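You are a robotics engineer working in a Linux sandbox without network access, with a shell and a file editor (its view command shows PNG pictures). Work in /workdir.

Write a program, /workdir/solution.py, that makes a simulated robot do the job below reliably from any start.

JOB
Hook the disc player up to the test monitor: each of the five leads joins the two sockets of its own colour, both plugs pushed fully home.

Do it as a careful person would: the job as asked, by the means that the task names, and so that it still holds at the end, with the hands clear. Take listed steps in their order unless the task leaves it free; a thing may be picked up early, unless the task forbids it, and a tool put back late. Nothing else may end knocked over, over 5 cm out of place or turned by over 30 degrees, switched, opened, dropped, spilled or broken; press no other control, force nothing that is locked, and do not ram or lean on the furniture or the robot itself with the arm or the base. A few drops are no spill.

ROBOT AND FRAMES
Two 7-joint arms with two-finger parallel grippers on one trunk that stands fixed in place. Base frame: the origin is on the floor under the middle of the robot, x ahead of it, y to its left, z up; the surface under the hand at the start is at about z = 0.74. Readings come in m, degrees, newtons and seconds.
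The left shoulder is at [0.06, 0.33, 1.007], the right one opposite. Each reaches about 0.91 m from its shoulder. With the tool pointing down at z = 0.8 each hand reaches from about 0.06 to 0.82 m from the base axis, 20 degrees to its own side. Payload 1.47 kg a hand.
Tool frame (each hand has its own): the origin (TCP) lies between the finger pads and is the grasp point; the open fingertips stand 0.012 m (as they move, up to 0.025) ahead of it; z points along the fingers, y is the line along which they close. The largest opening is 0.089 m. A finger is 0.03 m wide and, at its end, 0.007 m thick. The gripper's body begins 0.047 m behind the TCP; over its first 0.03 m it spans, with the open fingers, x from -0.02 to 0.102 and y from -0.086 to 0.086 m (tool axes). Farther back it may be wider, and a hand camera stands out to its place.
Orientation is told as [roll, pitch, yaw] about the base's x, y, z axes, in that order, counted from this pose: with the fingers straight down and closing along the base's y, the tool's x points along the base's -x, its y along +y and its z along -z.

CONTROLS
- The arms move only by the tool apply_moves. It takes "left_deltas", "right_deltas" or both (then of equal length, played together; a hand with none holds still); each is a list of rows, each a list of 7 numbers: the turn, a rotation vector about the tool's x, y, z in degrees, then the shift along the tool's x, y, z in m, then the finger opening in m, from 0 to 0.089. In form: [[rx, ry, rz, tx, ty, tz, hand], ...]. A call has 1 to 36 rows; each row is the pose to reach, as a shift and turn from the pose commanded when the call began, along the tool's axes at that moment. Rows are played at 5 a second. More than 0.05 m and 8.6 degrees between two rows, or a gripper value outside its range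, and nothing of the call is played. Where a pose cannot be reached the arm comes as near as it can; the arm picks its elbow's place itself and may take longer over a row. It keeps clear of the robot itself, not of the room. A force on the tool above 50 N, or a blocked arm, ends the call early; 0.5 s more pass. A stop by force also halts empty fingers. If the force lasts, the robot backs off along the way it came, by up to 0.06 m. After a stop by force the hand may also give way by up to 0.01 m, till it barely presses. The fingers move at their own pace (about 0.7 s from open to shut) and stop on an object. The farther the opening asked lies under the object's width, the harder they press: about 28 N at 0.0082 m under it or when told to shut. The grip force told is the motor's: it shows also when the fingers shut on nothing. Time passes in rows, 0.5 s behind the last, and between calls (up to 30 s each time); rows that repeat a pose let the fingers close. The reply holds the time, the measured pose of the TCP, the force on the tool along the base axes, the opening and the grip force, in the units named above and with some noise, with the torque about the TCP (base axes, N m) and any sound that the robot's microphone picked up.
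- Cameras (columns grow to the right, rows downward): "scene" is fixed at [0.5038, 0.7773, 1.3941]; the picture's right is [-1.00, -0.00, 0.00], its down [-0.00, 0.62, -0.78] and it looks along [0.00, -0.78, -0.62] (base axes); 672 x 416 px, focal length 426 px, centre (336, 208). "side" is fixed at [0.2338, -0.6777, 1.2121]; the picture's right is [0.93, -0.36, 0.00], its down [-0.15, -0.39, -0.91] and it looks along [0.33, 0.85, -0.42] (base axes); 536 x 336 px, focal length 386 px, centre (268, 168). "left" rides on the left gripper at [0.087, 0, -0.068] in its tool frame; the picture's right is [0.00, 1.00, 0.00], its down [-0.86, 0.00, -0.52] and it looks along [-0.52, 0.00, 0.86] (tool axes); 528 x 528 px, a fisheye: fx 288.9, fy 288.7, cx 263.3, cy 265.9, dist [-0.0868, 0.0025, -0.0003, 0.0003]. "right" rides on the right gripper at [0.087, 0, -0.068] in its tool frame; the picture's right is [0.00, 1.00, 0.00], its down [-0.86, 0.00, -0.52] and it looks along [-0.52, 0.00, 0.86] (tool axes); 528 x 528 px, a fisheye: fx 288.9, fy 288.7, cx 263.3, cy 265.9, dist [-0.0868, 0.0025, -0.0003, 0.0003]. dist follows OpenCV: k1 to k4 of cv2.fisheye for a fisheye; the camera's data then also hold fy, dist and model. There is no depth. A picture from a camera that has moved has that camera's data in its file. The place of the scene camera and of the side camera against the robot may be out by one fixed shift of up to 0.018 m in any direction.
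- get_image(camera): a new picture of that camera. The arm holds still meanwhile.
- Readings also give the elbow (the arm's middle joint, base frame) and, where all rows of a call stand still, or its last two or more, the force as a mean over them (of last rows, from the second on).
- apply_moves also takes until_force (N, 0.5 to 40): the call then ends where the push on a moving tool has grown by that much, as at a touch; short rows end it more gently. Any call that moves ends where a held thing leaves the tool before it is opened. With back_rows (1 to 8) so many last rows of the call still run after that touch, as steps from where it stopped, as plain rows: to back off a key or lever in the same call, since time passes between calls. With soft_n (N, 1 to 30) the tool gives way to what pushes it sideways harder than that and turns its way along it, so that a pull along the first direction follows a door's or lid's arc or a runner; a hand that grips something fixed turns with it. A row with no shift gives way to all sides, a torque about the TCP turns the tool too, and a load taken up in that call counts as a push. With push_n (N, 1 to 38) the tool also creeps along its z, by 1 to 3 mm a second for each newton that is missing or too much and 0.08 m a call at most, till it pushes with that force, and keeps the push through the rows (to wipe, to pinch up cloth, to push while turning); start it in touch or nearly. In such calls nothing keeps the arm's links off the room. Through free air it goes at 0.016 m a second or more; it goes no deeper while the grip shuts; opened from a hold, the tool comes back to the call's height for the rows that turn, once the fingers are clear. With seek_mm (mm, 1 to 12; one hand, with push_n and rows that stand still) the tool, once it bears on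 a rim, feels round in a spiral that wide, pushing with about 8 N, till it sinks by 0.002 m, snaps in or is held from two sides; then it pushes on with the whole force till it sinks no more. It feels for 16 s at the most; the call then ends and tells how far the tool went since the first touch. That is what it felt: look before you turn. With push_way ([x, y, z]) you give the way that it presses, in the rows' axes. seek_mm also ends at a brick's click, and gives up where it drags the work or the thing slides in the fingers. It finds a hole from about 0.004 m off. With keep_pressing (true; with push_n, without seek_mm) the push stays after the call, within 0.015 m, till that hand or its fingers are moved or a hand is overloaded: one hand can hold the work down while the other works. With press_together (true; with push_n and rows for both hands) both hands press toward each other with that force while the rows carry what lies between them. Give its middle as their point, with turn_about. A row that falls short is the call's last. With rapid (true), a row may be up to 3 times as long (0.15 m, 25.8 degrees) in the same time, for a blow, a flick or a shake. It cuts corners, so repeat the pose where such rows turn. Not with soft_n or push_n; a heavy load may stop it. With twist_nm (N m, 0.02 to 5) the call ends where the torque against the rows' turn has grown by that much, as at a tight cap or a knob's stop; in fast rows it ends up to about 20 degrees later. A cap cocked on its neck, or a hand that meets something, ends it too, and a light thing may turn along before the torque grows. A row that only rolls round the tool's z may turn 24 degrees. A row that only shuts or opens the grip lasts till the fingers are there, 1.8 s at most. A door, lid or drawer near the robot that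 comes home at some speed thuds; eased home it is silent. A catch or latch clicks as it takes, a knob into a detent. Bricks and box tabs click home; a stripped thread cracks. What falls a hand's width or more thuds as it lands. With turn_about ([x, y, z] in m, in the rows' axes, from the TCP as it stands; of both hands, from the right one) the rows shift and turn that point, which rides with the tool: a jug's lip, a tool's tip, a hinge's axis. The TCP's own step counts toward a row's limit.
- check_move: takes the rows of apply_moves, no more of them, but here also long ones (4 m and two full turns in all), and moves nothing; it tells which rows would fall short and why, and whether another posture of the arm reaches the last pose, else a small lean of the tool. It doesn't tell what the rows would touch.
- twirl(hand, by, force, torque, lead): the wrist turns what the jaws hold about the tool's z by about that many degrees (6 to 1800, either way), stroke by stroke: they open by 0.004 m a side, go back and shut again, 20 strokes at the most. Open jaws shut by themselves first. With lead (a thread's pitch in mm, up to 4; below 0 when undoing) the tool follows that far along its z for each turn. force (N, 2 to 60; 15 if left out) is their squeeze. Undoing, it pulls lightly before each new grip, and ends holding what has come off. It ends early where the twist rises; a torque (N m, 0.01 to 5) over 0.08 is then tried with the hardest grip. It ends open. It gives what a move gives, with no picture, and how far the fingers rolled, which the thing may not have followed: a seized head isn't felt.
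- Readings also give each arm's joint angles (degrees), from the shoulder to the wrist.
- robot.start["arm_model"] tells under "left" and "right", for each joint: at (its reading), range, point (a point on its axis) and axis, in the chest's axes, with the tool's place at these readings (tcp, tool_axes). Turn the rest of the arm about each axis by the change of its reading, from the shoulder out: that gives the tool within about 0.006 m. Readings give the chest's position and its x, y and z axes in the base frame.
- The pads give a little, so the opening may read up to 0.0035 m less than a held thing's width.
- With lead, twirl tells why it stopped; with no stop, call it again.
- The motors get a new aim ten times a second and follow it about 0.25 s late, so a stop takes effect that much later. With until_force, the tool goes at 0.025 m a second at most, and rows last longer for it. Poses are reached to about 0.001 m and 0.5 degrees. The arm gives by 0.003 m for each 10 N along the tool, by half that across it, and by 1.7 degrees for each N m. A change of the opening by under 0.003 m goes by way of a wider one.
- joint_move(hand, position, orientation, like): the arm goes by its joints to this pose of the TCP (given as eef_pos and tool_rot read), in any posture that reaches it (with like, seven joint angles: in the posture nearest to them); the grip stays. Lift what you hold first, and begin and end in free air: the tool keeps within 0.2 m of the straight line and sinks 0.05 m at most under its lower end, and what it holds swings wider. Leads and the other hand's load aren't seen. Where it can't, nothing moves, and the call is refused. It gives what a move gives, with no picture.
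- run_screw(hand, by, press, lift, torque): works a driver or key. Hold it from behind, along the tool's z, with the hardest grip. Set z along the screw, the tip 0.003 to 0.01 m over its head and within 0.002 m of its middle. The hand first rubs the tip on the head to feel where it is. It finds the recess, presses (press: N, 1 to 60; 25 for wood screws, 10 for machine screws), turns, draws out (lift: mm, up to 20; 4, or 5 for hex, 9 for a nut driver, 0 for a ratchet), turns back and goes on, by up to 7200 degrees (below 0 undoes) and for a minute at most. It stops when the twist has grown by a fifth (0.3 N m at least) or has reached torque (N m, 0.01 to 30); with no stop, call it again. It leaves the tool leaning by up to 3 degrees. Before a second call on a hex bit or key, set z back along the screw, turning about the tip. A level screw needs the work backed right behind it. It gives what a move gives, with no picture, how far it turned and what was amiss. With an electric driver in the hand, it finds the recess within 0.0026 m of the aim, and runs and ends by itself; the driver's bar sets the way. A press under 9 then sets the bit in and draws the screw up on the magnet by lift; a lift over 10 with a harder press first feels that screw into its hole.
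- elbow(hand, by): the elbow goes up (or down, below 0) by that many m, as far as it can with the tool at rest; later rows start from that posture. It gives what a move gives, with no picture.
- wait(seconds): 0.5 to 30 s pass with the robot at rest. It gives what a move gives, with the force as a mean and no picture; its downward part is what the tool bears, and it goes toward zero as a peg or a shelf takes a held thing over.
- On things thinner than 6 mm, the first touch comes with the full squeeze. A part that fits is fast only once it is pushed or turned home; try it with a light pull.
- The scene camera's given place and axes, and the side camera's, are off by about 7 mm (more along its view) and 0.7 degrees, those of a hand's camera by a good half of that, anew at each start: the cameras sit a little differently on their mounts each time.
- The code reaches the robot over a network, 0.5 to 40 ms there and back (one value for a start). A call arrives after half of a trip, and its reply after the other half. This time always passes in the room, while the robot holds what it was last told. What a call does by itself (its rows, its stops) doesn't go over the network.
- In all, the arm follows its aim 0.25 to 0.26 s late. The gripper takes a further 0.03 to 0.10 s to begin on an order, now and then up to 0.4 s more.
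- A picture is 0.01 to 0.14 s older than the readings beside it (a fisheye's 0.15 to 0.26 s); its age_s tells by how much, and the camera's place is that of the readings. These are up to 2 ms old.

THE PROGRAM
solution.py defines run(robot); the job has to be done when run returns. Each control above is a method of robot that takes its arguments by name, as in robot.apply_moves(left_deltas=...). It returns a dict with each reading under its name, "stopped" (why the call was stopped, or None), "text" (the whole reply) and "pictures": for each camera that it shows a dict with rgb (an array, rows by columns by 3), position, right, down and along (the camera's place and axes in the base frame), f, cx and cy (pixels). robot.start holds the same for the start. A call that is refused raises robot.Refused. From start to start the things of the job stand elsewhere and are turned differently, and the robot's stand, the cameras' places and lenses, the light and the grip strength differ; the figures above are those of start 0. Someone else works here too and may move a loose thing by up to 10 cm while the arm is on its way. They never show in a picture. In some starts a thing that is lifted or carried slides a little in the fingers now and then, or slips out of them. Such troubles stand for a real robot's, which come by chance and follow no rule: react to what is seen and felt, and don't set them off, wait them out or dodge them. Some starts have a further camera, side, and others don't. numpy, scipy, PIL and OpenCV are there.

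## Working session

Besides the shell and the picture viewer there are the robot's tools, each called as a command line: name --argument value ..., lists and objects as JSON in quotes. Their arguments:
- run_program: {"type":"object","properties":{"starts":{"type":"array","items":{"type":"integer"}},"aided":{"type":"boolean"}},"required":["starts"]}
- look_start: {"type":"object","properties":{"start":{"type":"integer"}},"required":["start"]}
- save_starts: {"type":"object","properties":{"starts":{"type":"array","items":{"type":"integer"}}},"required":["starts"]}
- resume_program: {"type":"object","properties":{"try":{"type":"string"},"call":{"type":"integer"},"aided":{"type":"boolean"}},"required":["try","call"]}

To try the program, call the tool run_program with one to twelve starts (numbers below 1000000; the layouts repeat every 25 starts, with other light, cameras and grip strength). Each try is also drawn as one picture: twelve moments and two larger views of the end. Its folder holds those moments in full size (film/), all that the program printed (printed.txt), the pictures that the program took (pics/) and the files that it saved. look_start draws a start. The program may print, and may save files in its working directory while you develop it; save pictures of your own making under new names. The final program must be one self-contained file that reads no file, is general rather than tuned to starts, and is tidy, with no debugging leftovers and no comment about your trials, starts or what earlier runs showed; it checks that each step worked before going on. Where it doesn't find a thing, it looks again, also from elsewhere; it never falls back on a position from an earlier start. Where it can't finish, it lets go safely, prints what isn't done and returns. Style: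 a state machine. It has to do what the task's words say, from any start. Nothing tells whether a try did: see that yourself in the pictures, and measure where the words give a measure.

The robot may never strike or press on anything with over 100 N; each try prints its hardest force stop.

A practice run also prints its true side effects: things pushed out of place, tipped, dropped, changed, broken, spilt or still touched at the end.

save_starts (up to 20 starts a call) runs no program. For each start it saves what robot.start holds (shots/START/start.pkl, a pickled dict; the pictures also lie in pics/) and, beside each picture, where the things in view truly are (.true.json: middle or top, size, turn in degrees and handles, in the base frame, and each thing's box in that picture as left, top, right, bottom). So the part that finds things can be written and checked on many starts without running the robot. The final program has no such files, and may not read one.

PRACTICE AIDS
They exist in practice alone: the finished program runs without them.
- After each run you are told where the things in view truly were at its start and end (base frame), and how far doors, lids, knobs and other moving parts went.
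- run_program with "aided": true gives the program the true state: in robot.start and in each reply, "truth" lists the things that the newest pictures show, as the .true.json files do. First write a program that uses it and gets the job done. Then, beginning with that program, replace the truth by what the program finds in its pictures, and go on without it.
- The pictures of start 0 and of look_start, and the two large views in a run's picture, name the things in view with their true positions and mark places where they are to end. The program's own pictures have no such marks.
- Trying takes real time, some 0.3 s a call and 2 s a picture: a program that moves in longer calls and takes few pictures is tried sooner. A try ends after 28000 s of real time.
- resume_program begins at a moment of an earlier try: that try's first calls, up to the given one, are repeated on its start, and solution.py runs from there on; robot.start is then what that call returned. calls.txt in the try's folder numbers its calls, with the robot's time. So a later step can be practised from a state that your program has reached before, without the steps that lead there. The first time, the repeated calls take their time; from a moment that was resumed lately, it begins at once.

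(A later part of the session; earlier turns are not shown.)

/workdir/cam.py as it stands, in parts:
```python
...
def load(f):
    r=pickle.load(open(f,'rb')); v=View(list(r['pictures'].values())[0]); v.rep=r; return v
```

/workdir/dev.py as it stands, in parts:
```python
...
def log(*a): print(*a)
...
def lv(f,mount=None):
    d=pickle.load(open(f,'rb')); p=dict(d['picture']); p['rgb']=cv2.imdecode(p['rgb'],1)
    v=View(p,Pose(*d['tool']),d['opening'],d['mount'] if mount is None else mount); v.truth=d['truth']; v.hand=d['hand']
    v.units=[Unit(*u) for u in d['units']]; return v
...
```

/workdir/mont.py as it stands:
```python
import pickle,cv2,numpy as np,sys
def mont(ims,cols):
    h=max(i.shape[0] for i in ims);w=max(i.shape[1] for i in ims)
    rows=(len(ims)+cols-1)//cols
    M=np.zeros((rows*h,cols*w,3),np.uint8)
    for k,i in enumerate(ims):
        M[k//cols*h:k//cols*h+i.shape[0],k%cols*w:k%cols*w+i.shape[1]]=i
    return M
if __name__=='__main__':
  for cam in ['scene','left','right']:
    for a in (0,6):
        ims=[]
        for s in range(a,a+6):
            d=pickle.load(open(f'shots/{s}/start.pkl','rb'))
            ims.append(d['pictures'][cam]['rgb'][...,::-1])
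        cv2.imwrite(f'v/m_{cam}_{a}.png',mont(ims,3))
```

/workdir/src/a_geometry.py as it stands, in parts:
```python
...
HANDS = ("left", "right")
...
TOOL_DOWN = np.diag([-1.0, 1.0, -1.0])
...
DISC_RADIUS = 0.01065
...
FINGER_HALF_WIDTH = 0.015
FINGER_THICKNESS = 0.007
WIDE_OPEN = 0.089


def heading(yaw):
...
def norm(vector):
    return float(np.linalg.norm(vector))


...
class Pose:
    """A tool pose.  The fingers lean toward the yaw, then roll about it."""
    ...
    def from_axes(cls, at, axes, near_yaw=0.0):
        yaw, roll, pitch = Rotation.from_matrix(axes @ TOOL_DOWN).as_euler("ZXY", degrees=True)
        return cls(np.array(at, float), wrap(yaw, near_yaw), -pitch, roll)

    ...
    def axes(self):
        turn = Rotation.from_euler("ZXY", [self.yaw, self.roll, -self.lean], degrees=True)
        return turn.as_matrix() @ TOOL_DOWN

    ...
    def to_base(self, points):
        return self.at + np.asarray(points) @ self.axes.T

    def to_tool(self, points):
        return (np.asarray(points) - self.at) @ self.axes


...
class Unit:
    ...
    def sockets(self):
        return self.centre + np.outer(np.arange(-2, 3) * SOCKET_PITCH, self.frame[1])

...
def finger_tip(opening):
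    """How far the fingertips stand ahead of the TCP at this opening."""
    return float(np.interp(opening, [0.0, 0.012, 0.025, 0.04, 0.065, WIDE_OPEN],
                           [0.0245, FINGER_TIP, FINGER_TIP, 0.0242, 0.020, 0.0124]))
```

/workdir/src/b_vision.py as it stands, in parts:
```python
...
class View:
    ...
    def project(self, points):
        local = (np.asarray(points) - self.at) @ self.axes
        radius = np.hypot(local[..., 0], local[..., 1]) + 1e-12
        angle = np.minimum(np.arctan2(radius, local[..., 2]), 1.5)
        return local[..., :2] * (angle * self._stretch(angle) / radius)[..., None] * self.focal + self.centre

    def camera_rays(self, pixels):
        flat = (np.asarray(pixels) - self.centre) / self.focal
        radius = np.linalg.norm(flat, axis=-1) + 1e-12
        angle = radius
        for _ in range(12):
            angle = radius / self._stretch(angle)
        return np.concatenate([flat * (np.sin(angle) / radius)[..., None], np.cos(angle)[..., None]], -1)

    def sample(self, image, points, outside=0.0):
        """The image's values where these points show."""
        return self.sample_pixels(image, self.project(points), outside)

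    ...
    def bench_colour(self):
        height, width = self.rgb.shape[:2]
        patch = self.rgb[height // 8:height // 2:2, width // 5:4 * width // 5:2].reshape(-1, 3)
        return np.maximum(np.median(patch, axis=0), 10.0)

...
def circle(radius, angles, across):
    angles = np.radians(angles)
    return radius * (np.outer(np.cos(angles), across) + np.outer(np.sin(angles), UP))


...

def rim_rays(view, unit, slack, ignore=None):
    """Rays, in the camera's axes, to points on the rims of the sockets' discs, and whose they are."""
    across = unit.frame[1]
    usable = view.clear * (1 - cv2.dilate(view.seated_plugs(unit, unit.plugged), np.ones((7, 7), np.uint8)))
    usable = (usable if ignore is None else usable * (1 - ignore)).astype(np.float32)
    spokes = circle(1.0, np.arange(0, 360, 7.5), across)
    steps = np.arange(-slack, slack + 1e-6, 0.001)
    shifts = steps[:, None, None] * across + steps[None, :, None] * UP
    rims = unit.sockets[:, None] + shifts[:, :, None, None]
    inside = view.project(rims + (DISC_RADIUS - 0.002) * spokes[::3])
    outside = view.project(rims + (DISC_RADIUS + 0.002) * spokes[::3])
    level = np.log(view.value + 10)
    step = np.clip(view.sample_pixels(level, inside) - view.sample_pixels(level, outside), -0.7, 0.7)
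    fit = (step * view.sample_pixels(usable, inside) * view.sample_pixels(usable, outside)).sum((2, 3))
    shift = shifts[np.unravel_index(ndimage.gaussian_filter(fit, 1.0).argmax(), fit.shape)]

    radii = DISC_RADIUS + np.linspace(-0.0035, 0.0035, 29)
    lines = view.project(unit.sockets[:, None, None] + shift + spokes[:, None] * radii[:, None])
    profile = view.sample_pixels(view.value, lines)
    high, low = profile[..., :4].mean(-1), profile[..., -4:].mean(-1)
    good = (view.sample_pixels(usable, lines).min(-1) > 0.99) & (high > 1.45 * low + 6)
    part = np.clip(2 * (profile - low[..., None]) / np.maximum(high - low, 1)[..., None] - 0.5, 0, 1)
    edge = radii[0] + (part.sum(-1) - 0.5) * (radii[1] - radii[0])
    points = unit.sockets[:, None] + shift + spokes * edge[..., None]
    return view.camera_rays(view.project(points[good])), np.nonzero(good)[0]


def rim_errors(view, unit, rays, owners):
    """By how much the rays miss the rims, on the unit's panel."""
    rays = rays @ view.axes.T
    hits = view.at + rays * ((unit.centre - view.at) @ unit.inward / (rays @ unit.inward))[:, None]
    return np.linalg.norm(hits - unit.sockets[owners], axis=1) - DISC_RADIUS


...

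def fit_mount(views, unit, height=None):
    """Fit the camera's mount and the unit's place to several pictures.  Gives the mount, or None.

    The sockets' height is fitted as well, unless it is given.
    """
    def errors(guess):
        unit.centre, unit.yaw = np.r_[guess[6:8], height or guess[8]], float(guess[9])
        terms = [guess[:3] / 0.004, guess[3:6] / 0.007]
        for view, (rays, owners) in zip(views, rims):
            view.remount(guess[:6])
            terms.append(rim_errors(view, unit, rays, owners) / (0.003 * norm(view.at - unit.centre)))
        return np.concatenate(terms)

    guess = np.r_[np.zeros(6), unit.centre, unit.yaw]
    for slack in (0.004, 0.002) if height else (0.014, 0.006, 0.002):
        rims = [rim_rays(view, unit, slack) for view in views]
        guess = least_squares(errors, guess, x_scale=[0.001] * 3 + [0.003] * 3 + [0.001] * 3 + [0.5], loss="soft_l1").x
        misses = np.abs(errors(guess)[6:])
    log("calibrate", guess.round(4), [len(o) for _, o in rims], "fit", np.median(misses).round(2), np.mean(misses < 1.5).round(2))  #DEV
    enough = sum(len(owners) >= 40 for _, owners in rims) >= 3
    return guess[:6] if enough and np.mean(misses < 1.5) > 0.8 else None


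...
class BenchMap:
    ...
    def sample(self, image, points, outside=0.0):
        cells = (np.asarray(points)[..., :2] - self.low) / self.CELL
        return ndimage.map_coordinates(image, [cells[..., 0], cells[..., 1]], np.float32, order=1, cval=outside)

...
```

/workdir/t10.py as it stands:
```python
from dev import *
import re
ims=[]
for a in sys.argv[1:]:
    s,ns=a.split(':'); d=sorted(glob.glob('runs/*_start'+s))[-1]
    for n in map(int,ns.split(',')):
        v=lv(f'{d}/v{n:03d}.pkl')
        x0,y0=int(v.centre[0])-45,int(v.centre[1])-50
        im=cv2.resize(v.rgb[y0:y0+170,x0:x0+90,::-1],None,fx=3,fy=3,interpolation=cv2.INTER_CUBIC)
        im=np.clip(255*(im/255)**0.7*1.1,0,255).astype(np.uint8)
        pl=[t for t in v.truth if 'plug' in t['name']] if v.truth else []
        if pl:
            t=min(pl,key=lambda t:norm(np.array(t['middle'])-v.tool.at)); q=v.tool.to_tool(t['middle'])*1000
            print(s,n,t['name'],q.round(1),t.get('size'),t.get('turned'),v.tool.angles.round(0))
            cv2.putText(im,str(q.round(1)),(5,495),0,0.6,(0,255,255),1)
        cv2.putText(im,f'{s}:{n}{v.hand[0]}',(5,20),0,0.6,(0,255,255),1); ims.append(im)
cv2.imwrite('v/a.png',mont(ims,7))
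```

View /workdir/v/a.png

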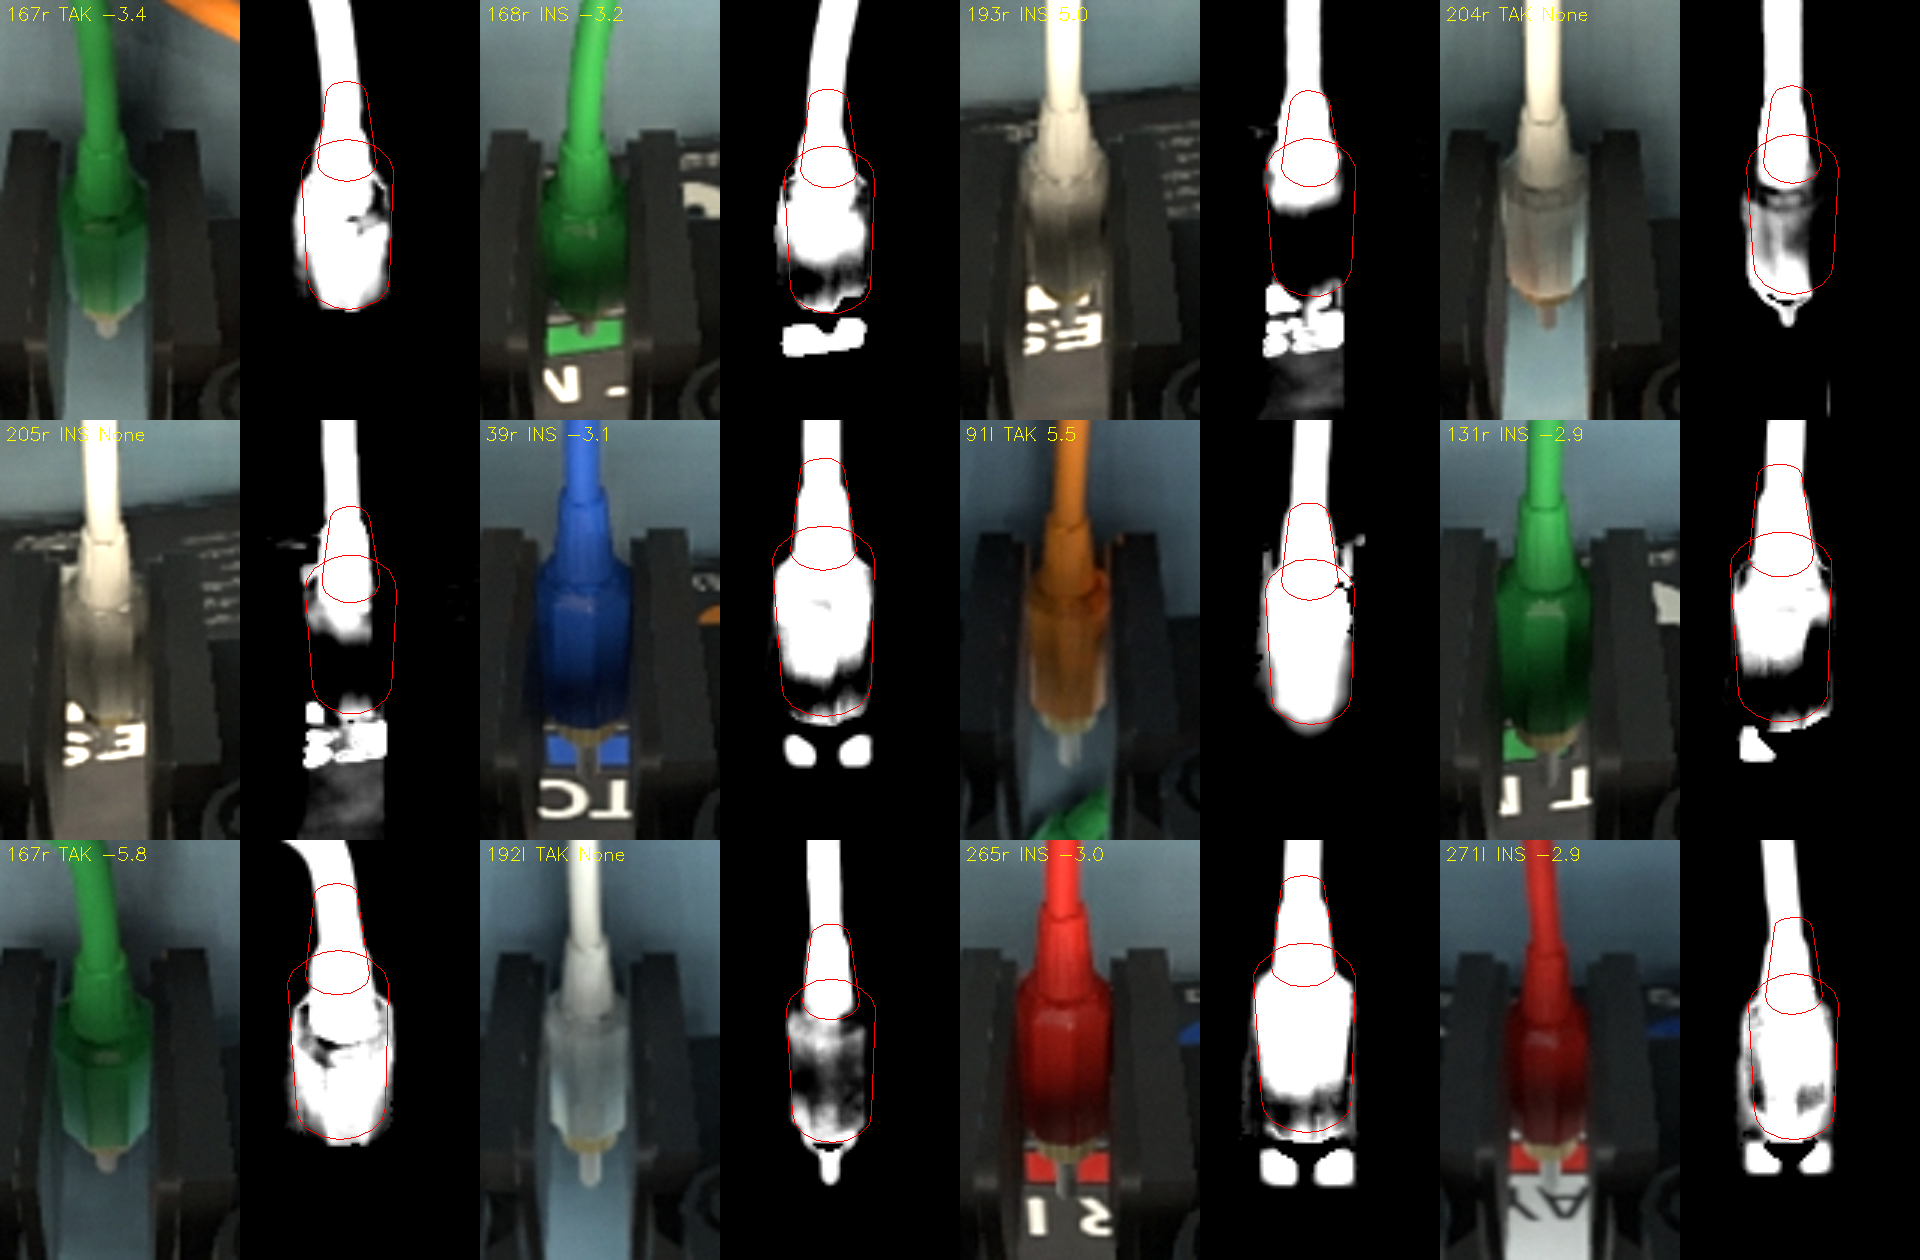

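```bash
cd /workdir; sed -i "s/t\['middle'\]/t['centre']/g; s/t.get('size'),t.get('turned')/t.get('tilt'),t.get('yaw'),t.get('foot_top_z')/" t10.py; python3 t10.py 25:38,42,55,77,89 27:20,24,39,63 30:18,22,37 39:55,70 >/dev/null
cat > t11.py <<'E'
from dev import *
import re
for d in sorted(glob.glob('runs/'+sys.argv[1]+'*')):
    if not d[-1].isdigit(): continue
    L=open(d+'/log.txt').read().split('\n'); print(d,[l for l in L if l.startswith('units')])
    for i,l in enumerate(L):
        if 'VIEW' in l: n=int(l.split()[2])
        if l.startswith('STEP'): col=l.split()[1]
        if l.startswith('refined'):
            at=np.array(re.search(r'\[(.*?)\]',l).group(1).split(),float); v0=lv(f'{d}/v{n:03d}.pkl')
        if l.startswith('STATE CARRY') and 'w0.01' in L[i-1] and not L[i-2].startswith('BACK'):
            m=re.findall(r'\[(.*?)\]',L[i-1]); p=np.array(eval(m[0])); r=Rotation.from_euler('xyz',eval(m[1]),degrees=True).as_matrix()@TOOL_DOWN
            g=Pose.from_axes(p,r); mid=g.to_tool(at)*[1,0,1]; w=L[i-1].split('w')[-1][:6]
        if l.startswith('STATE INSERT'):
            v=lv(f'{d}/v{n:03d}.pkl'); pl=[t for t in v.truth if t['name']==col+' plug']
            res=[]
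            for k in L[i+1:]:
                if k.startswith('STATE'): break
                if k.startswith('pushed'): res.append(np.array(k.split('[')[1].strip('] ').split(),float).round(1).tolist())
            if not pl: print(n,'no truth'); continue
            t=min(pl,key=lambda t:norm(np.array(t['centre'])-v.tool.at))
            t0=min([t for t in v0.truth if t['name']==col+' plug'],key=lambda t:norm(np.array(t['centre'])-at))
            e=(np.array(t['centre'])-v.tool.to_base(mid))*1000
            print('%3d'%n,v.hand[0],col[:3],'w',w,'roll %3.0f'%v.tool.roll,'err',e.round(1),'tilt',t['tilt'],'| pick err',((np.array(t0['centre'])-at)*1000).round(1),t0['tilt'],res[0] if len(res)==1 else ('MISS',[r[0] for r in res]))
E
python3 t11.py 009
```

```text
runs/009_start25 ['units [(array([0.6929, 0.2289, 0.7729]), 8.3, False), (array([ 0.6967, -0.0453,  0.7729]), -1.6, True)]']
 18 l blu w 0.0132 roll   0 err [ 2.6  0.6 -0.4] tilt 90 | pick err [-1.1  2.4 -0.2] 90 [4.7, 1.0, 0.1]
 23 r blu w 0.0127 roll   0 err [ 2.8  0.  -0.8] tilt 90 | pick err [-2.2 -2.6 -0.2] 90 [4.7, -0.3, -0.2]
 28 r ora w 0.0127 roll  -0 err [ 0.7  0.3 -0.2] tilt 90 | pick err [-1.4 -0.8 -1.2] 90 [6.0, -0.4, -0.2]
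 33 l ora w 0.0129 roll  -0 err [ 1.  -0.2 -0.8] tilt 90 | pick err [-1.1  1.6 -0.2] 90 [6.3, 0.8, -0.5]
 38 r gre w 0.0128 roll  10 err [ 2.1 -0.3 -0.5] tilt 89 | pick err [-1.6 -2.4 -0.2] 90 ('MISS', [-1.4, -3.5, -3.3])
 42 r gre w 0.0128 roll  10 err [ 2.8 -0.1  0.1] tilt 89 | pick err [-2.2 -1.8 -0.2] 89 ('MISS', [-1.5, -3.5, -3.4])
 55 r gre w 0.0131 roll  10 err [ 2.5 -0.3 -0.2] tilt 90 | pick err [-2.2 -2.  -0.2] 90 [4.9, -0.5, -0.9]
 60 l gre w 0.0130 roll   0 err [ 1.8  0.5 -0.5] tilt 90 | pick err [-0.9  2.1 -0.2] 90 [5.0, 1.0, -0.3]
 65 l red w 0.0128 roll  -0 err [ 1.7  0.3 -0.5] tilt 90 | pick err [-0.9  1.8 -0.2] 90 [5.0, 1.0, -0.1]
 70 r red w 0.0128 roll  -0 err [ 1.7  0.3 -0.8] tilt 91 | pick err [-1.4 -1.9 -0.2] 90 [4.8, -1.1, -0.6]
 77 r whi w 0.0128 roll  10 err [ 0.3 -0.3 -0.7] tilt 90 | pick err [-1.3 -0.6 -0.2] 90 ('MISS', [-0.2, -1.5, -1.5])
 81 r whi w 0.0129 roll  10 err [ 0.9 -0.  -0.9] tilt 91 | pick err [-1.2 -0.9 -1.2] 90 ('MISS', [-0.9, -1.7, -1.9])
 89 r whi w 0.0128 roll  -0 err [ 0.3  0.  -0.2] tilt 90 | pick err [-0.8 -0.4 -0.2] 90 ('MISS', [0.4, -1.1, -1.1])
runs/009_start27 ['units [(array([0.6841, 0.1341, 0.7727]), 4.6, False), (array([ 0.7058, -0.1462,  0.7727]), 2.2, True)]']
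 15 l blu w 0.0131 roll   0 err [1.1 0.1 0. ] tilt 90 | pick err [-1.4  1.6 -1. ] 90 [6.4, -0.6, -0.3]
 20 r blu w 0.0129 roll  -0 err [ 3.3  0.  -0.4] tilt 91 | pick err [ 0.1 -3.3  0. ] 90 ('MISS', [-1.5, -3.3, -3.3])
 24 r blu w 0.0127 roll   0 err [ 3.7 -0.2  0.5] tilt 93 | pick err [ 0.5 -2.9 -1. ] 90 [4.9, -1.7, -3.2]
 29 r ora w 0.0127 roll  -0 err [ 2.   0.3 -0.1] tilt 91 | pick err [-0.2 -2.5 -1. ] 90 [6.3, -1.9, -0.9]
 34 l ora w 0.0130 roll   0 err [-0.7 -0.5 -0.2] tilt 90 | pick err [-0.9  0.2  0. ] 90 [7.8, -0.4, -0.0]
 39 r gre w 0.0126 roll  -0 err [ 3.7  0.4 -0.6] tilt 90 | pick err [-0.4 -4.  -1. ] 90 ('MISS', [3.6, -4.3, -4.5])
 43 r gre w 0.0129 roll   0 err [ 3.4 -0.1  0.3] tilt 90 | pick err [-0.6 -3.4 -1. ] 90 [4.4, -1.3, -0.3]
 48 l gre w 0.0132 roll   0 err [ 0.9 -0.   0.4] tilt 91 | pick err [-1.  1.  0.] 90 [7.0, -0.7, -0.5]
 53 l whi w 0.0127 roll   0 err [ 0.3  0.2 -0.7] tilt 90 | pick err [-1.   0.1  0. ] 90 [6.7, -0.5, 0.2]
 58 r whi w 0.0128 roll  -0 err [ 2.1 -0.1 -0.6] tilt 90 | pick err [-0.3 -2.   0. ] 90 [6.4, -1.6, -0.1]
 63 r red w 0.0127 roll   0 err [ 3.1 -0.2 -0.7] tilt 90 | pick err [-0.6 -3.5 -1. ] 90 ('MISS', [2.8, -5.6, 3.3])
 67 r red w 0.0126 roll  -0 err [3.1 0.4 0.6] tilt 92 | pick err [-0.6 -3.2 -1. ] 90 [5.2, -1.6, -2.2]
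 72 l red w 0.0128 roll  -0 err [ 1.2 -0.  -0.7] tilt 92 | pick err [-1.8  0.6  0. ] 90 [6.3, -0.8, -1.1]
runs/009_start30 ['units [(array([0.688 , 0.3019, 0.7719]), 2.7, False), (array([0.7024, 0.0178, 0.7719]), -6.2, True)]']
 18 r blu w 0.0128 roll  10 err [0.8 0.5 0.3] tilt 90 | pick err [-0.8 -1.5  0.8] 90 ('MISS', [-0.2, -1.8, -1.8])
 22 r blu w 0.0127 roll  10 err [ 1.1 -0.   0.9] tilt 90 | pick err [-0.5 -1.4 -0.2] 90 [4.5, -0.1, -0.7]
 27 l blu w 0.0128 roll   0 err [ 2.  -0.1  0.1] tilt 91 | pick err [0.2 2.3 0.8] 90 [6.2, 0.5, -0.8]
 32 l ora w 0.0128 roll   0 err [ 1.8 -0.4 -0.4] tilt 90 | pick err [0.1 1.6 0.8] 90 [6.9, 0.6, -0.0]
 37 r ora w 0.0126 roll  10 err [-0.2  0.3  0.4] tilt 90 | pick err [-0.1 -0.2  0.8] 90 ('MISS', [0.8, -1.5, -1.3])
 41 r ora w 0.0127 roll  10 err [-0.2  0.3  0.1] tilt 89 | pick err [-0.6  0.5  0.8] 90 [7.4, -0.1, -0.1]
 46 r gre w 0.0128 roll  10 err [0.9 0.1 0.2] tilt 90 | pick err [-0.1 -0.5  0.8] 90 [6.9, 0.1, -0.1]
 51 l gre w 0.0128 roll   0 err [1.9 0.2 0.6] tilt 90 | pick err [0.8 2.  0.8] 90 [5.5, 0.6, -0.3]
 56 r whi w 0.0127 roll  15 err [-0.9  0.2 -0.1] tilt 91 | pick err [-0.2  0.9  0.8] 90 [7.8, 0.3, -0.9]
 61 l whi w 0.0128 roll   0 err [ 1.1 -0.   0.5] tilt 90 | pick err [0.4 1.2 0.8] 90 [6.9, 1.1, -0.2]
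 66 r red w 0.0129 roll   0 err [ 0.6 -0.3  0.4] tilt 89 | pick err [-1.1 -1.2 -0.2] 90 [5.7, -0.0, -0.1]
 71 l red w 0.0127 roll  -0 err [ 2.  -0.1  0.3] tilt 90 | pick err [-0.2  2.5  0.8] 90 [6.7, 1.0, -0.1]
runs/009_start36 ['units [(array([0.7087, 0.3509, 0.7726]), -2.1, False), (array([0.6854, 0.0749, 0.7726]), -4.1, True)]']
 14 r blu w 0.0128 roll  10 err [ 1.   0.3 -2.1] tilt 91 | pick err [ 1.  -1.8  0.1] 89 [8.0, -0.0, 1.3]
 19 l blu w 0.0129 roll  -0 err [ 1.1 -0.2  0.1] tilt 91 | pick err [0.8 1.1 0.1] 90 [7.7, -1.2, -1.1]
 24 r red w 0.0130 roll  -0 err [ 2.  -0.7 -0.1] tilt 90 | pick err [ 2.1 -2.   0.1] 90 [6.7, 0.3, -0.4]
 29 l red w 0.0127 roll   0 err [ 2.6 -0.   0.3] tilt 91 | pick err [1.6 0.5 0.1] 90 [7.0, -1.0, -1.2]
 34 r whi w 0.0126 roll  15 err [ 0.6 -0.3 -0.1] tilt 90 | pick err [ 1.2 -0.5  0.1] 90 [8.6, 0.3, -0.6]
 53 r ora w 0.0128 roll  10 err [ 0.8 -0.2  1.4] tilt 90 | pick err [2.1 0.1 0.1] 90 [8.2, 0.8, -2.1]
 62 l ora w 0.0126 roll  -0 err [-0.  -0.1 -0.4] tilt 90 | pick err [ 1.6 -0.2  0.1] 90 [8.5, -1.4, -0.2]
 78 r gre w 0.0127 roll  15 err [ 1.5  0.3 -0.6] tilt 89 | pick err [ 0.9 -1.5 -0.9] 90 [7.5, 0.8, -0.0]
 87 l gre w 0.0126 roll   0 err [ 1.   0.1 -1. ] tilt 90 | pick err [1.5 0.2 0.1] 90 [7.7, -1.2, 0.1]
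runs/009_start39 ['units [(array([0.6806, 0.242 , 0.772 ]), 2.2, False), (array([ 0.682 , -0.0293,  0.772 ]), -2.9, True)]']
 42 l ora w 0.0126 roll  -0 err [ 1.1  0.3 -0.1] tilt 90 | pick err [-1.2  1.8  0.7] 90 [5.3, 0.0, -0.4]
 47 r ora w 0.0131 roll   0 err [ 2.  -0.2  0.4] tilt 90 | pick err [-1.6 -1.5  0.7] 90 [5.8, -1.1, -0.3]
 55 r gre w 0.0129 roll  10 err [ 2.8 -0.  -0.1] tilt 90 | pick err [-2.  -2.7  0.7] 90 ('MISS', [-2.3, -3.6, -3.8])
 59 r gre w 0.0130 roll  -0 err [ 3.  -0.2  0.2] tilt 91 | pick err [-0.8 -2.9 -0.3] 90 ('MISS', [-2.8, -4.1, -4.1])
 66 r gre w 0.0130 roll  10 err [ 2.  -0.1  0.5] tilt 90 | pick err [-1.4 -2.2  0.7] 90 ('MISS', [-0.6, -2.9, -3.0])
 70 r gre w 0.0128 roll  10 err [ 4.1 -0.2  1.5] tilt 94 | pick err [-1.1 -1.7 -0.3] 90 ('MISS', [-4.3, -4.2, 1.9])
 77 r gre w 0.0127 roll  10 err [ 2.6 -0.  -0.1] tilt 90 | pick err [-1.3 -1.8  0.7] 90 [5.0, -1.2, -0.3]
 82 l gre w 0.0124 roll  -0 err [ 2.3 -0.  -0.1] tilt 90 | pick err [-1.2  2.3  0.7] 90 [5.5, 0.2, -0.2]
 87 r whi w 0.0129 roll  10 err [1.3 0.2 0.6] tilt 90 | pick err [-1.9 -0.8  0.7] 90 [5.7, -0.9, -0.3]
runs/009_start42 ['units [(array([0.6953, 0.1939, 0.7723]), -2.6, False), (array([ 0.7143, -0.0888,  0.7723]), 0.2, True)]']
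 15 r ora w 0.0127 roll   0 err [ 1.7 -0.  -0.1] tilt 91 | pick err [ 1.2 -1.3 -0.6] 90 [7.2, -0.5, -0.3]
 20 l ora w 0.0128 roll  -0 err [ 0.4 -0.2  0.5] tilt 90 | pick err [-0.3  0.2  0.4] 90 [8.8, -0.7, -1.2]
 25 r blu w 0.0125 roll   0 err [3.2 0.4 0.1] tilt 89 | pick err [ 1.  -2.6  0.4] 90 [4.9, -0.7, 0.3]
 30 l blu w 0.0127 roll  -0 err [1.9 0.4 0.1] tilt 91 | pick err [1.1 0.7 0.4] 90 [7.1, -0.8, -0.3]
 35 r gre w 0.0124 roll  10 err [2.5 0.2 0.4] tilt 91 | pick err [ 1.4 -2.3  0.4] 90 [6.9, -0.6, -1.1]
 40 l gre w 0.0128 roll   0 err [ 1.5 -0.1  0.6] tilt 90 | pick err [0.1 1.1 0.4] 90 [7.7, -1.0, -0.2]
 45 r whi w 0.0125 roll  10 err [0.9 0.5 0.4] tilt 90 | pick err [ 1.  -1.1 -0.6] 90 [8.1, -0.1, 0.0]
 50 l whi w 0.0128 roll   0 err [0.1 0.5 0.4] tilt 90 | pick err [ 0.  -0.3  0.4] 90 [8.1, -0.8, -0.2]
 55 l red w 0.0126 roll   0 err [ 1.  -0.  -0.2] tilt 91 | pick err [-0.6  0.5  0.4] 90 [7.8, -0.4, -0.6]
 60 r red w 0.0130 roll   0 err [ 2.3 -0.2  0.8] tilt 91 | pick err [ 0.3 -2.3  0.4] 90 [6.6, -1.0, -1.1]
```

View /workdir/v/a.png

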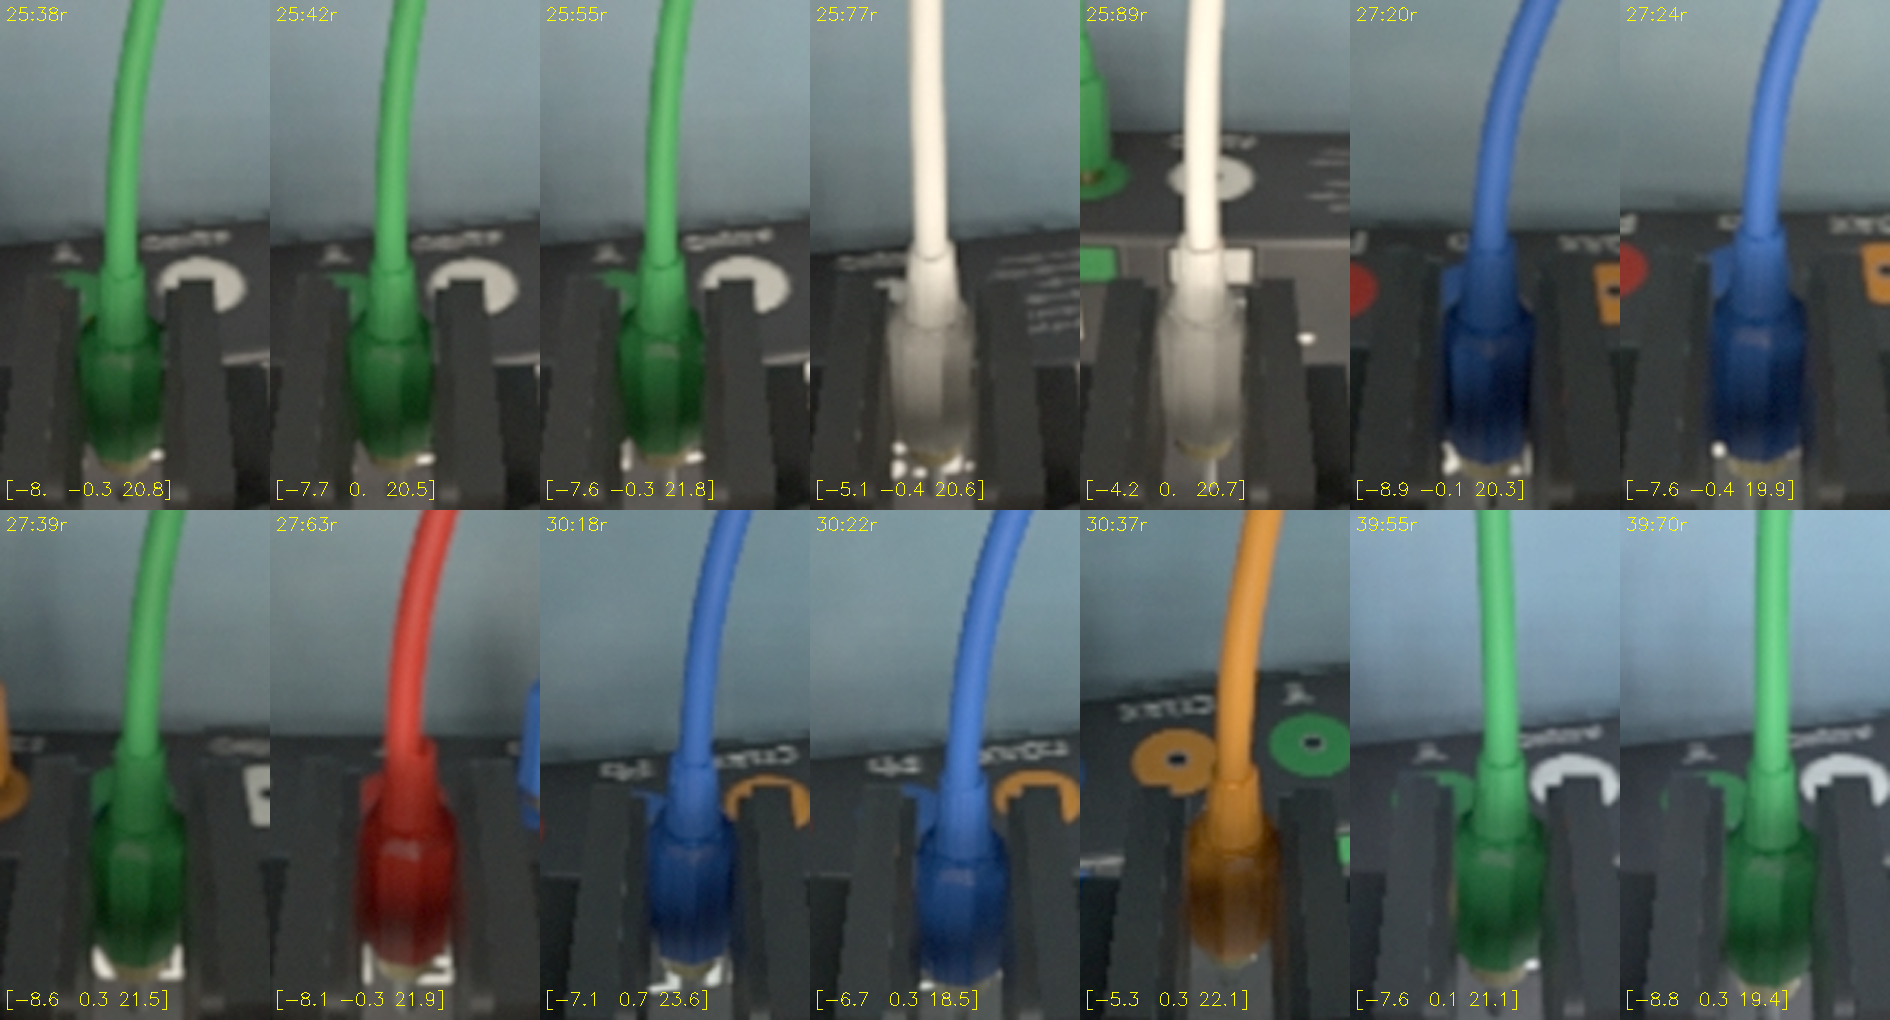

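```bash
cd /workdir; cat > t12.py <<'E'
from dev import *
ims=[]
for s,n in (('27',11),('27',3),('27',19),('25',11),('25',3),('25',37)):
    d=glob.glob('runs/009_start'+s)[-1]
    m=lv(f'{d}/v019.pkl' if s=='27' else f'{d}/v037.pkl'); 
    mount=pickle.load(open(f'{d}/v019.pkl' if s=='27' else f'{d}/v037.pkl','rb'))['mount']
    v=lv(f'{d}/v{n:03d}.pkl',mount); z=2
    im=cv2.resize(v.rgb[200:420,70:460,::-1],None,fx=z,fy=z,interpolation=cv2.INTER_CUBIC); im=np.clip(255*(im/255)**0.7*1.1,0,255).astype(np.uint8)
    for sg in (1,-1):
        for y in (0,0.007):
            for x in (0.015,):
                p=(v.project(v.tool.to_base([x,sg*(v.opening/2+y),finger_tip(v.opening)]))-[70,200]+0.5)*z-0.5
                cv2.circle(im,tuple(np.round(p).astype(int)),2,(0,255,255),-1)
    ims.append(im)
cv2.imwrite('v/a.png',mont(ims,2))
E
python3 t12.py; grep -h -A1 "^calibrate" runs/009_start*/log.txt | grep -v "^--\|^rims\|^units" | paste - - | cut -c1-200 | tail -12;  sed -n 50,62p runs/009_start27/calls.txt
```

```text
calibrate [-1.0000e-03  2.9000e-03  7.5000e-03  0.0000e+00 -5.2000e-03  2.5000e-03	  7.0870e-01  3.5090e-01  7.7220e-01 -2.0962e+00] [240, 144, 240, 172, 204] fit 0.13 1.0
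calibrate [ 2.900e-03 -3.400e-03 -2.100e-03 -4.100e-03  4.200e-03 -7.500e-03	  6.854e-01  7.480e-02  7.730e-01 -4.124e+00] [240, 163, 240, 161, 217] fit 0.16 1.0
calibrate [-1.000e-03  3.100e-03  7.200e-03  1.000e-04 -5.000e-03  2.400e-03	  7.087e-01  3.509e-01  7.688e-01 -2.088e+00] [240, 144, 240, 172, 204] fit 0.14 1.0
calibrate [ 3.0000e-03 -3.7000e-03 -1.8000e-03 -4.2000e-03  4.3000e-03 -7.6000e-03	  6.8540e-01  7.4900e-02  7.7310e-01 -4.1074e+00] [240, 163, 240, 161, 217] fit 0.16 1.0
calibrate [-2.8000e-03  5.0000e-04  3.8000e-03 -2.6000e-03  6.4000e-03 -1.0000e-03	  6.8060e-01  2.4180e-01  7.7130e-01  2.1591e+00] [240, 159, 240, 171, 208] fit 0.13 1.0
calibrate [-1.1000e-03 -5.0000e-04  5.4000e-03 -2.0000e-03  3.9000e-03  7.0000e-04	  6.8200e-01 -2.9500e-02  7.7270e-01 -2.9117e+00] [240, 155, 240, 171, 204] fit 0.18 1.0
calibrate [-2.7000e-03  1.0000e-03  3.3000e-03 -2.4000e-03  6.7000e-03 -1.2000e-03	  6.8060e-01  2.4200e-01  7.7130e-01  2.1852e+00] [240, 159, 240, 171, 208] fit 0.13 1.0
calibrate [-1.1000e-03 -1.0000e-03  5.9000e-03 -2.3000e-03  4.2000e-03  5.0000e-04	  6.8200e-01 -2.9300e-02  1.8037e+00 -2.8851e+00] [240, 155, 240, 171, 204] fit 0.19 1.0
calibrate [-6.0000e-04 -2.5000e-03  2.8000e-03 -3.2000e-03  1.0000e-03 -1.0200e-02	  6.9530e-01  1.9380e-01  7.7170e-01 -2.5924e+00] [237, 152, 240, 171, 206] fit 0.14 1.0
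calibrate [ 1.000e-03  6.000e-04  4.300e-03  5.100e-03  4.400e-03 -1.900e-03	  7.143e-01 -8.900e-02  7.729e-01  2.014e-01] [240, 149, 240, 172, 204] fit 0.21 1.0
calibrate [-6.0000e-04 -2.1000e-03  2.4000e-03 -3.1000e-03  1.4000e-03 -1.0300e-02	  6.9530e-01  1.9390e-01 -2.8450e-01 -2.5901e+00] [237, 151, 240, 171, 206] fit 0.15 1.0
calibrate [ 1.100e-03  2.000e-04  4.700e-03  4.900e-03  4.600e-03 -2.100e-03	  7.143e-01 -8.880e-02  7.729e-01  2.222e-01] [240, 149, 240, 172, 204] fit 0.21 1.0
50 63.8 s apply_moves
51 65.1 s apply_moves
52 69.4 s apply_moves
53 69.4 s get_image
54 70.7 s apply_moves
55 72.4 s apply_moves
56 73.7 s apply_moves
57 75.2 s apply_moves
58 76.1 s apply_moves
59 77.0 s apply_moves
60 78.4 s apply_moves
61 79.5 s apply_moves
62 80.4 s apply_moves
```

View /workdir/v/a.png

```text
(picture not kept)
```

```bash
cd /workdir; python3 - <<'E'
s=open('src/b_vision.py').read()
old=s[s.index("    radii = DISC_RADIUS + np.linspace"):s.index("def rim_errors")]
s=s.replace(old,'''    radii = DISC_RADIUS + np.linspace(0.0035, -0.0035, 29)
    lines = unit.sockets[:, None, None] + shift + spokes[:, None] * radii[:, None]
    points, good = edges(view, view.value, lines)
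    good &= view.sample(usable, lines).min(-1) > 0.99
    return view.camera_rays(view.project(points[good])), np.nonzero(good)[0]


''')
s=s.replace('''def rim_rays(view''','''def edges(view, image, lines):
    """Where the image steps from dark to bright along each line of points, and whether it clearly does."""
    profile = view.sample(image, lines)
    low, high = profile[..., :4].mean(-1), profile[..., -4:].mean(-1)
    part = np.clip(2 * (profile - low[..., None]) / np.maximum(high - low, 1)[..., None] - 0.5, 0, 1)
    step = lines[..., 1, :] - lines[..., 0, :]
    return lines[..., -1, :] - (part.sum(-1, keepdims=True) - 0.5) * step, high > 1.45 * low + 6


def rim_rays(view''')
s=s.replace('''def fit_mount(views''','''def finger_rays(views):
    """Rays, in the camera's axes, to the ends and the outer sides of the open fingers."""
    view, reach = views[0], np.linspace(-0.003, 0.003, 25)
    brightest = np.max([other.value * 128 / other.bench_colour.max() for other in views], axis=0)
    ends = [[(FINGER_HALF_WIDTH, sign * (OPEN_SIDE - inset), OPEN_END + step) for step in reach]
            for sign in (1, -1) for inset in (0.002, 0.003, 0.004)]
    sides = [[(FINGER_HALF_WIDTH, sign * (OPEN_SIDE + step), OPEN_END - inset) for step in reach]
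             for sign in (1, -1) for inset in (0.004, 0.007, 0.010)]
    found = [edges(view, brightest, view.tool.to_base(lines)) for lines in (ends, sides)]
    return [view.camera_rays(view.project(points[good])) for points, good in found]


def finger_errors(view, rays):
    """By how much these rays miss the fingers' ends and sides."""
    eye = view.tool.to_tool(view.at)
    ends, sides = (eye + way * (FINGER_HALF_WIDTH - eye[0]) / way[:, :1]
                   for way in (part @ view.axes.T @ view.tool.axes for part in rays))
    return np.r_[ends[:, 2] - OPEN_END, np.abs(sides[:, 1]) - OPEN_SIDE]


def fit_mount(views''')
open('src/b_vision.py','w').write(s)
s=open('src/a_geometry.py').read()
s=s.replace("WIDE_OPEN = 0.089\n","WIDE_OPEN = 0.089\nOPEN_END, OPEN_SIDE = 0.0110, 0.0515  # the corner of a wide open finger, along z and y\n")
open('src/a_geometry.py','w').write(s)
E
cat > t13.py <<'E'
from dev import *
for d in sorted(glob.glob('runs/00[89]_start*')):
    last=sorted(glob.glob(d+'/v*.pkl'))[12:14]
    for k,h in enumerate(HANDS):
        mount=[x for x in (pickle.load(open(f,'rb')) for f in sorted(glob.glob(d+'/v*.pkl'))[12:18]) if x['hand']==h][0]['mount']
        V=[lv(f'{d}/v{i:03d}.pkl',mount) for i in range(2+k,12,2)]
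        if V[0].hand!=h: continue
        r=finger_rays(V); print(d[5:],h[0],V[0].opening,[len(x) for x in r],(finger_errors(V[0],r)*1000).round(1))
E
python3 t13.py
```

```text
008_start1 l 0.0888 [6, 6] [-0.3 -0.3 -0.3 -0.1 -0.1 -0.  -0.5 -0.6 -0.4  1.3  1.2  1.3]
008_start1 r 0.0888 [0, 4] [-0.8 -0.7 -0.7 -0.7]
008_start10 l 0.0887 [6, 6] [1.8 1.8 1.8 1.9 1.9 1.3 0.3 0.3 0.3 2.4 2.3 1.9]
008_start10 r 0.0889 [6, 6] [-1.5 -1.4 -1.4 -1.4 -1.4 -1.4 -0.3 -0.2 -0.2  2.   1.9  1.9]
009_start25 l 0.0889 [4, 6] [-2.4 -1.8 -1.8 -1.9 -1.8 -1.8 -2.   0.8  0.9  0.8]
009_start25 r 0.0888 [6, 6] [-1.6 -1.4 -1.3 -2.2 -2.2 -2.2  0.1  0.1  0.2 -0.3 -0.6 -0.5]
009_start27 l 0.0885 [3, 6] [-1.7 -1.9 -2.   0.7  0.7  0.5 -1.6 -1.5 -1.4]
009_start27 r 0.0889 [6, 6] [-0.5 -0.5 -0.9 -0.3 -0.3 -0.3  2.2  2.2  2.2 -1.  -1.  -1. ]
009_start30 l 0.089 [6, 6] [-0.1 -0.1 -0.1 -0.7 -0.7 -0.7  0.5 -0.5 -0.2  1.1  1.1  1.2]
009_start30 r 0.0888 [6, 6] [-0.5 -0.6 -0.8 -1.2 -1.1 -1.1 -0.5 -0.5 -0.5  0.5  0.5  0.5]
009_start39 l 0.0889 [6, 6] [-1.4 -1.4 -1.4 -1.  -1.1 -1.1 -0.4 -0.6 -0.4  0.4  0.5  0.5]
009_start39 r 0.0887 [6, 6] [-1.  -1.  -1.  -1.1 -1.  -1.   1.3  1.4  1.4 -1.4 -1.4 -1.4]
009_start42 l 0.0888 [6, 6] [ 0.   0.  -0.1 -0.4 -0.3 -0.2  1.5  1.4  1.5 -0.  -0.1  0.1]
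009_start42 r 0.0892 [6, 6] [ 0.1 -0.  -0.1 -0.4 -0.4 -0.4  2.   2.   2.   0.2  0.2  0.2]
```

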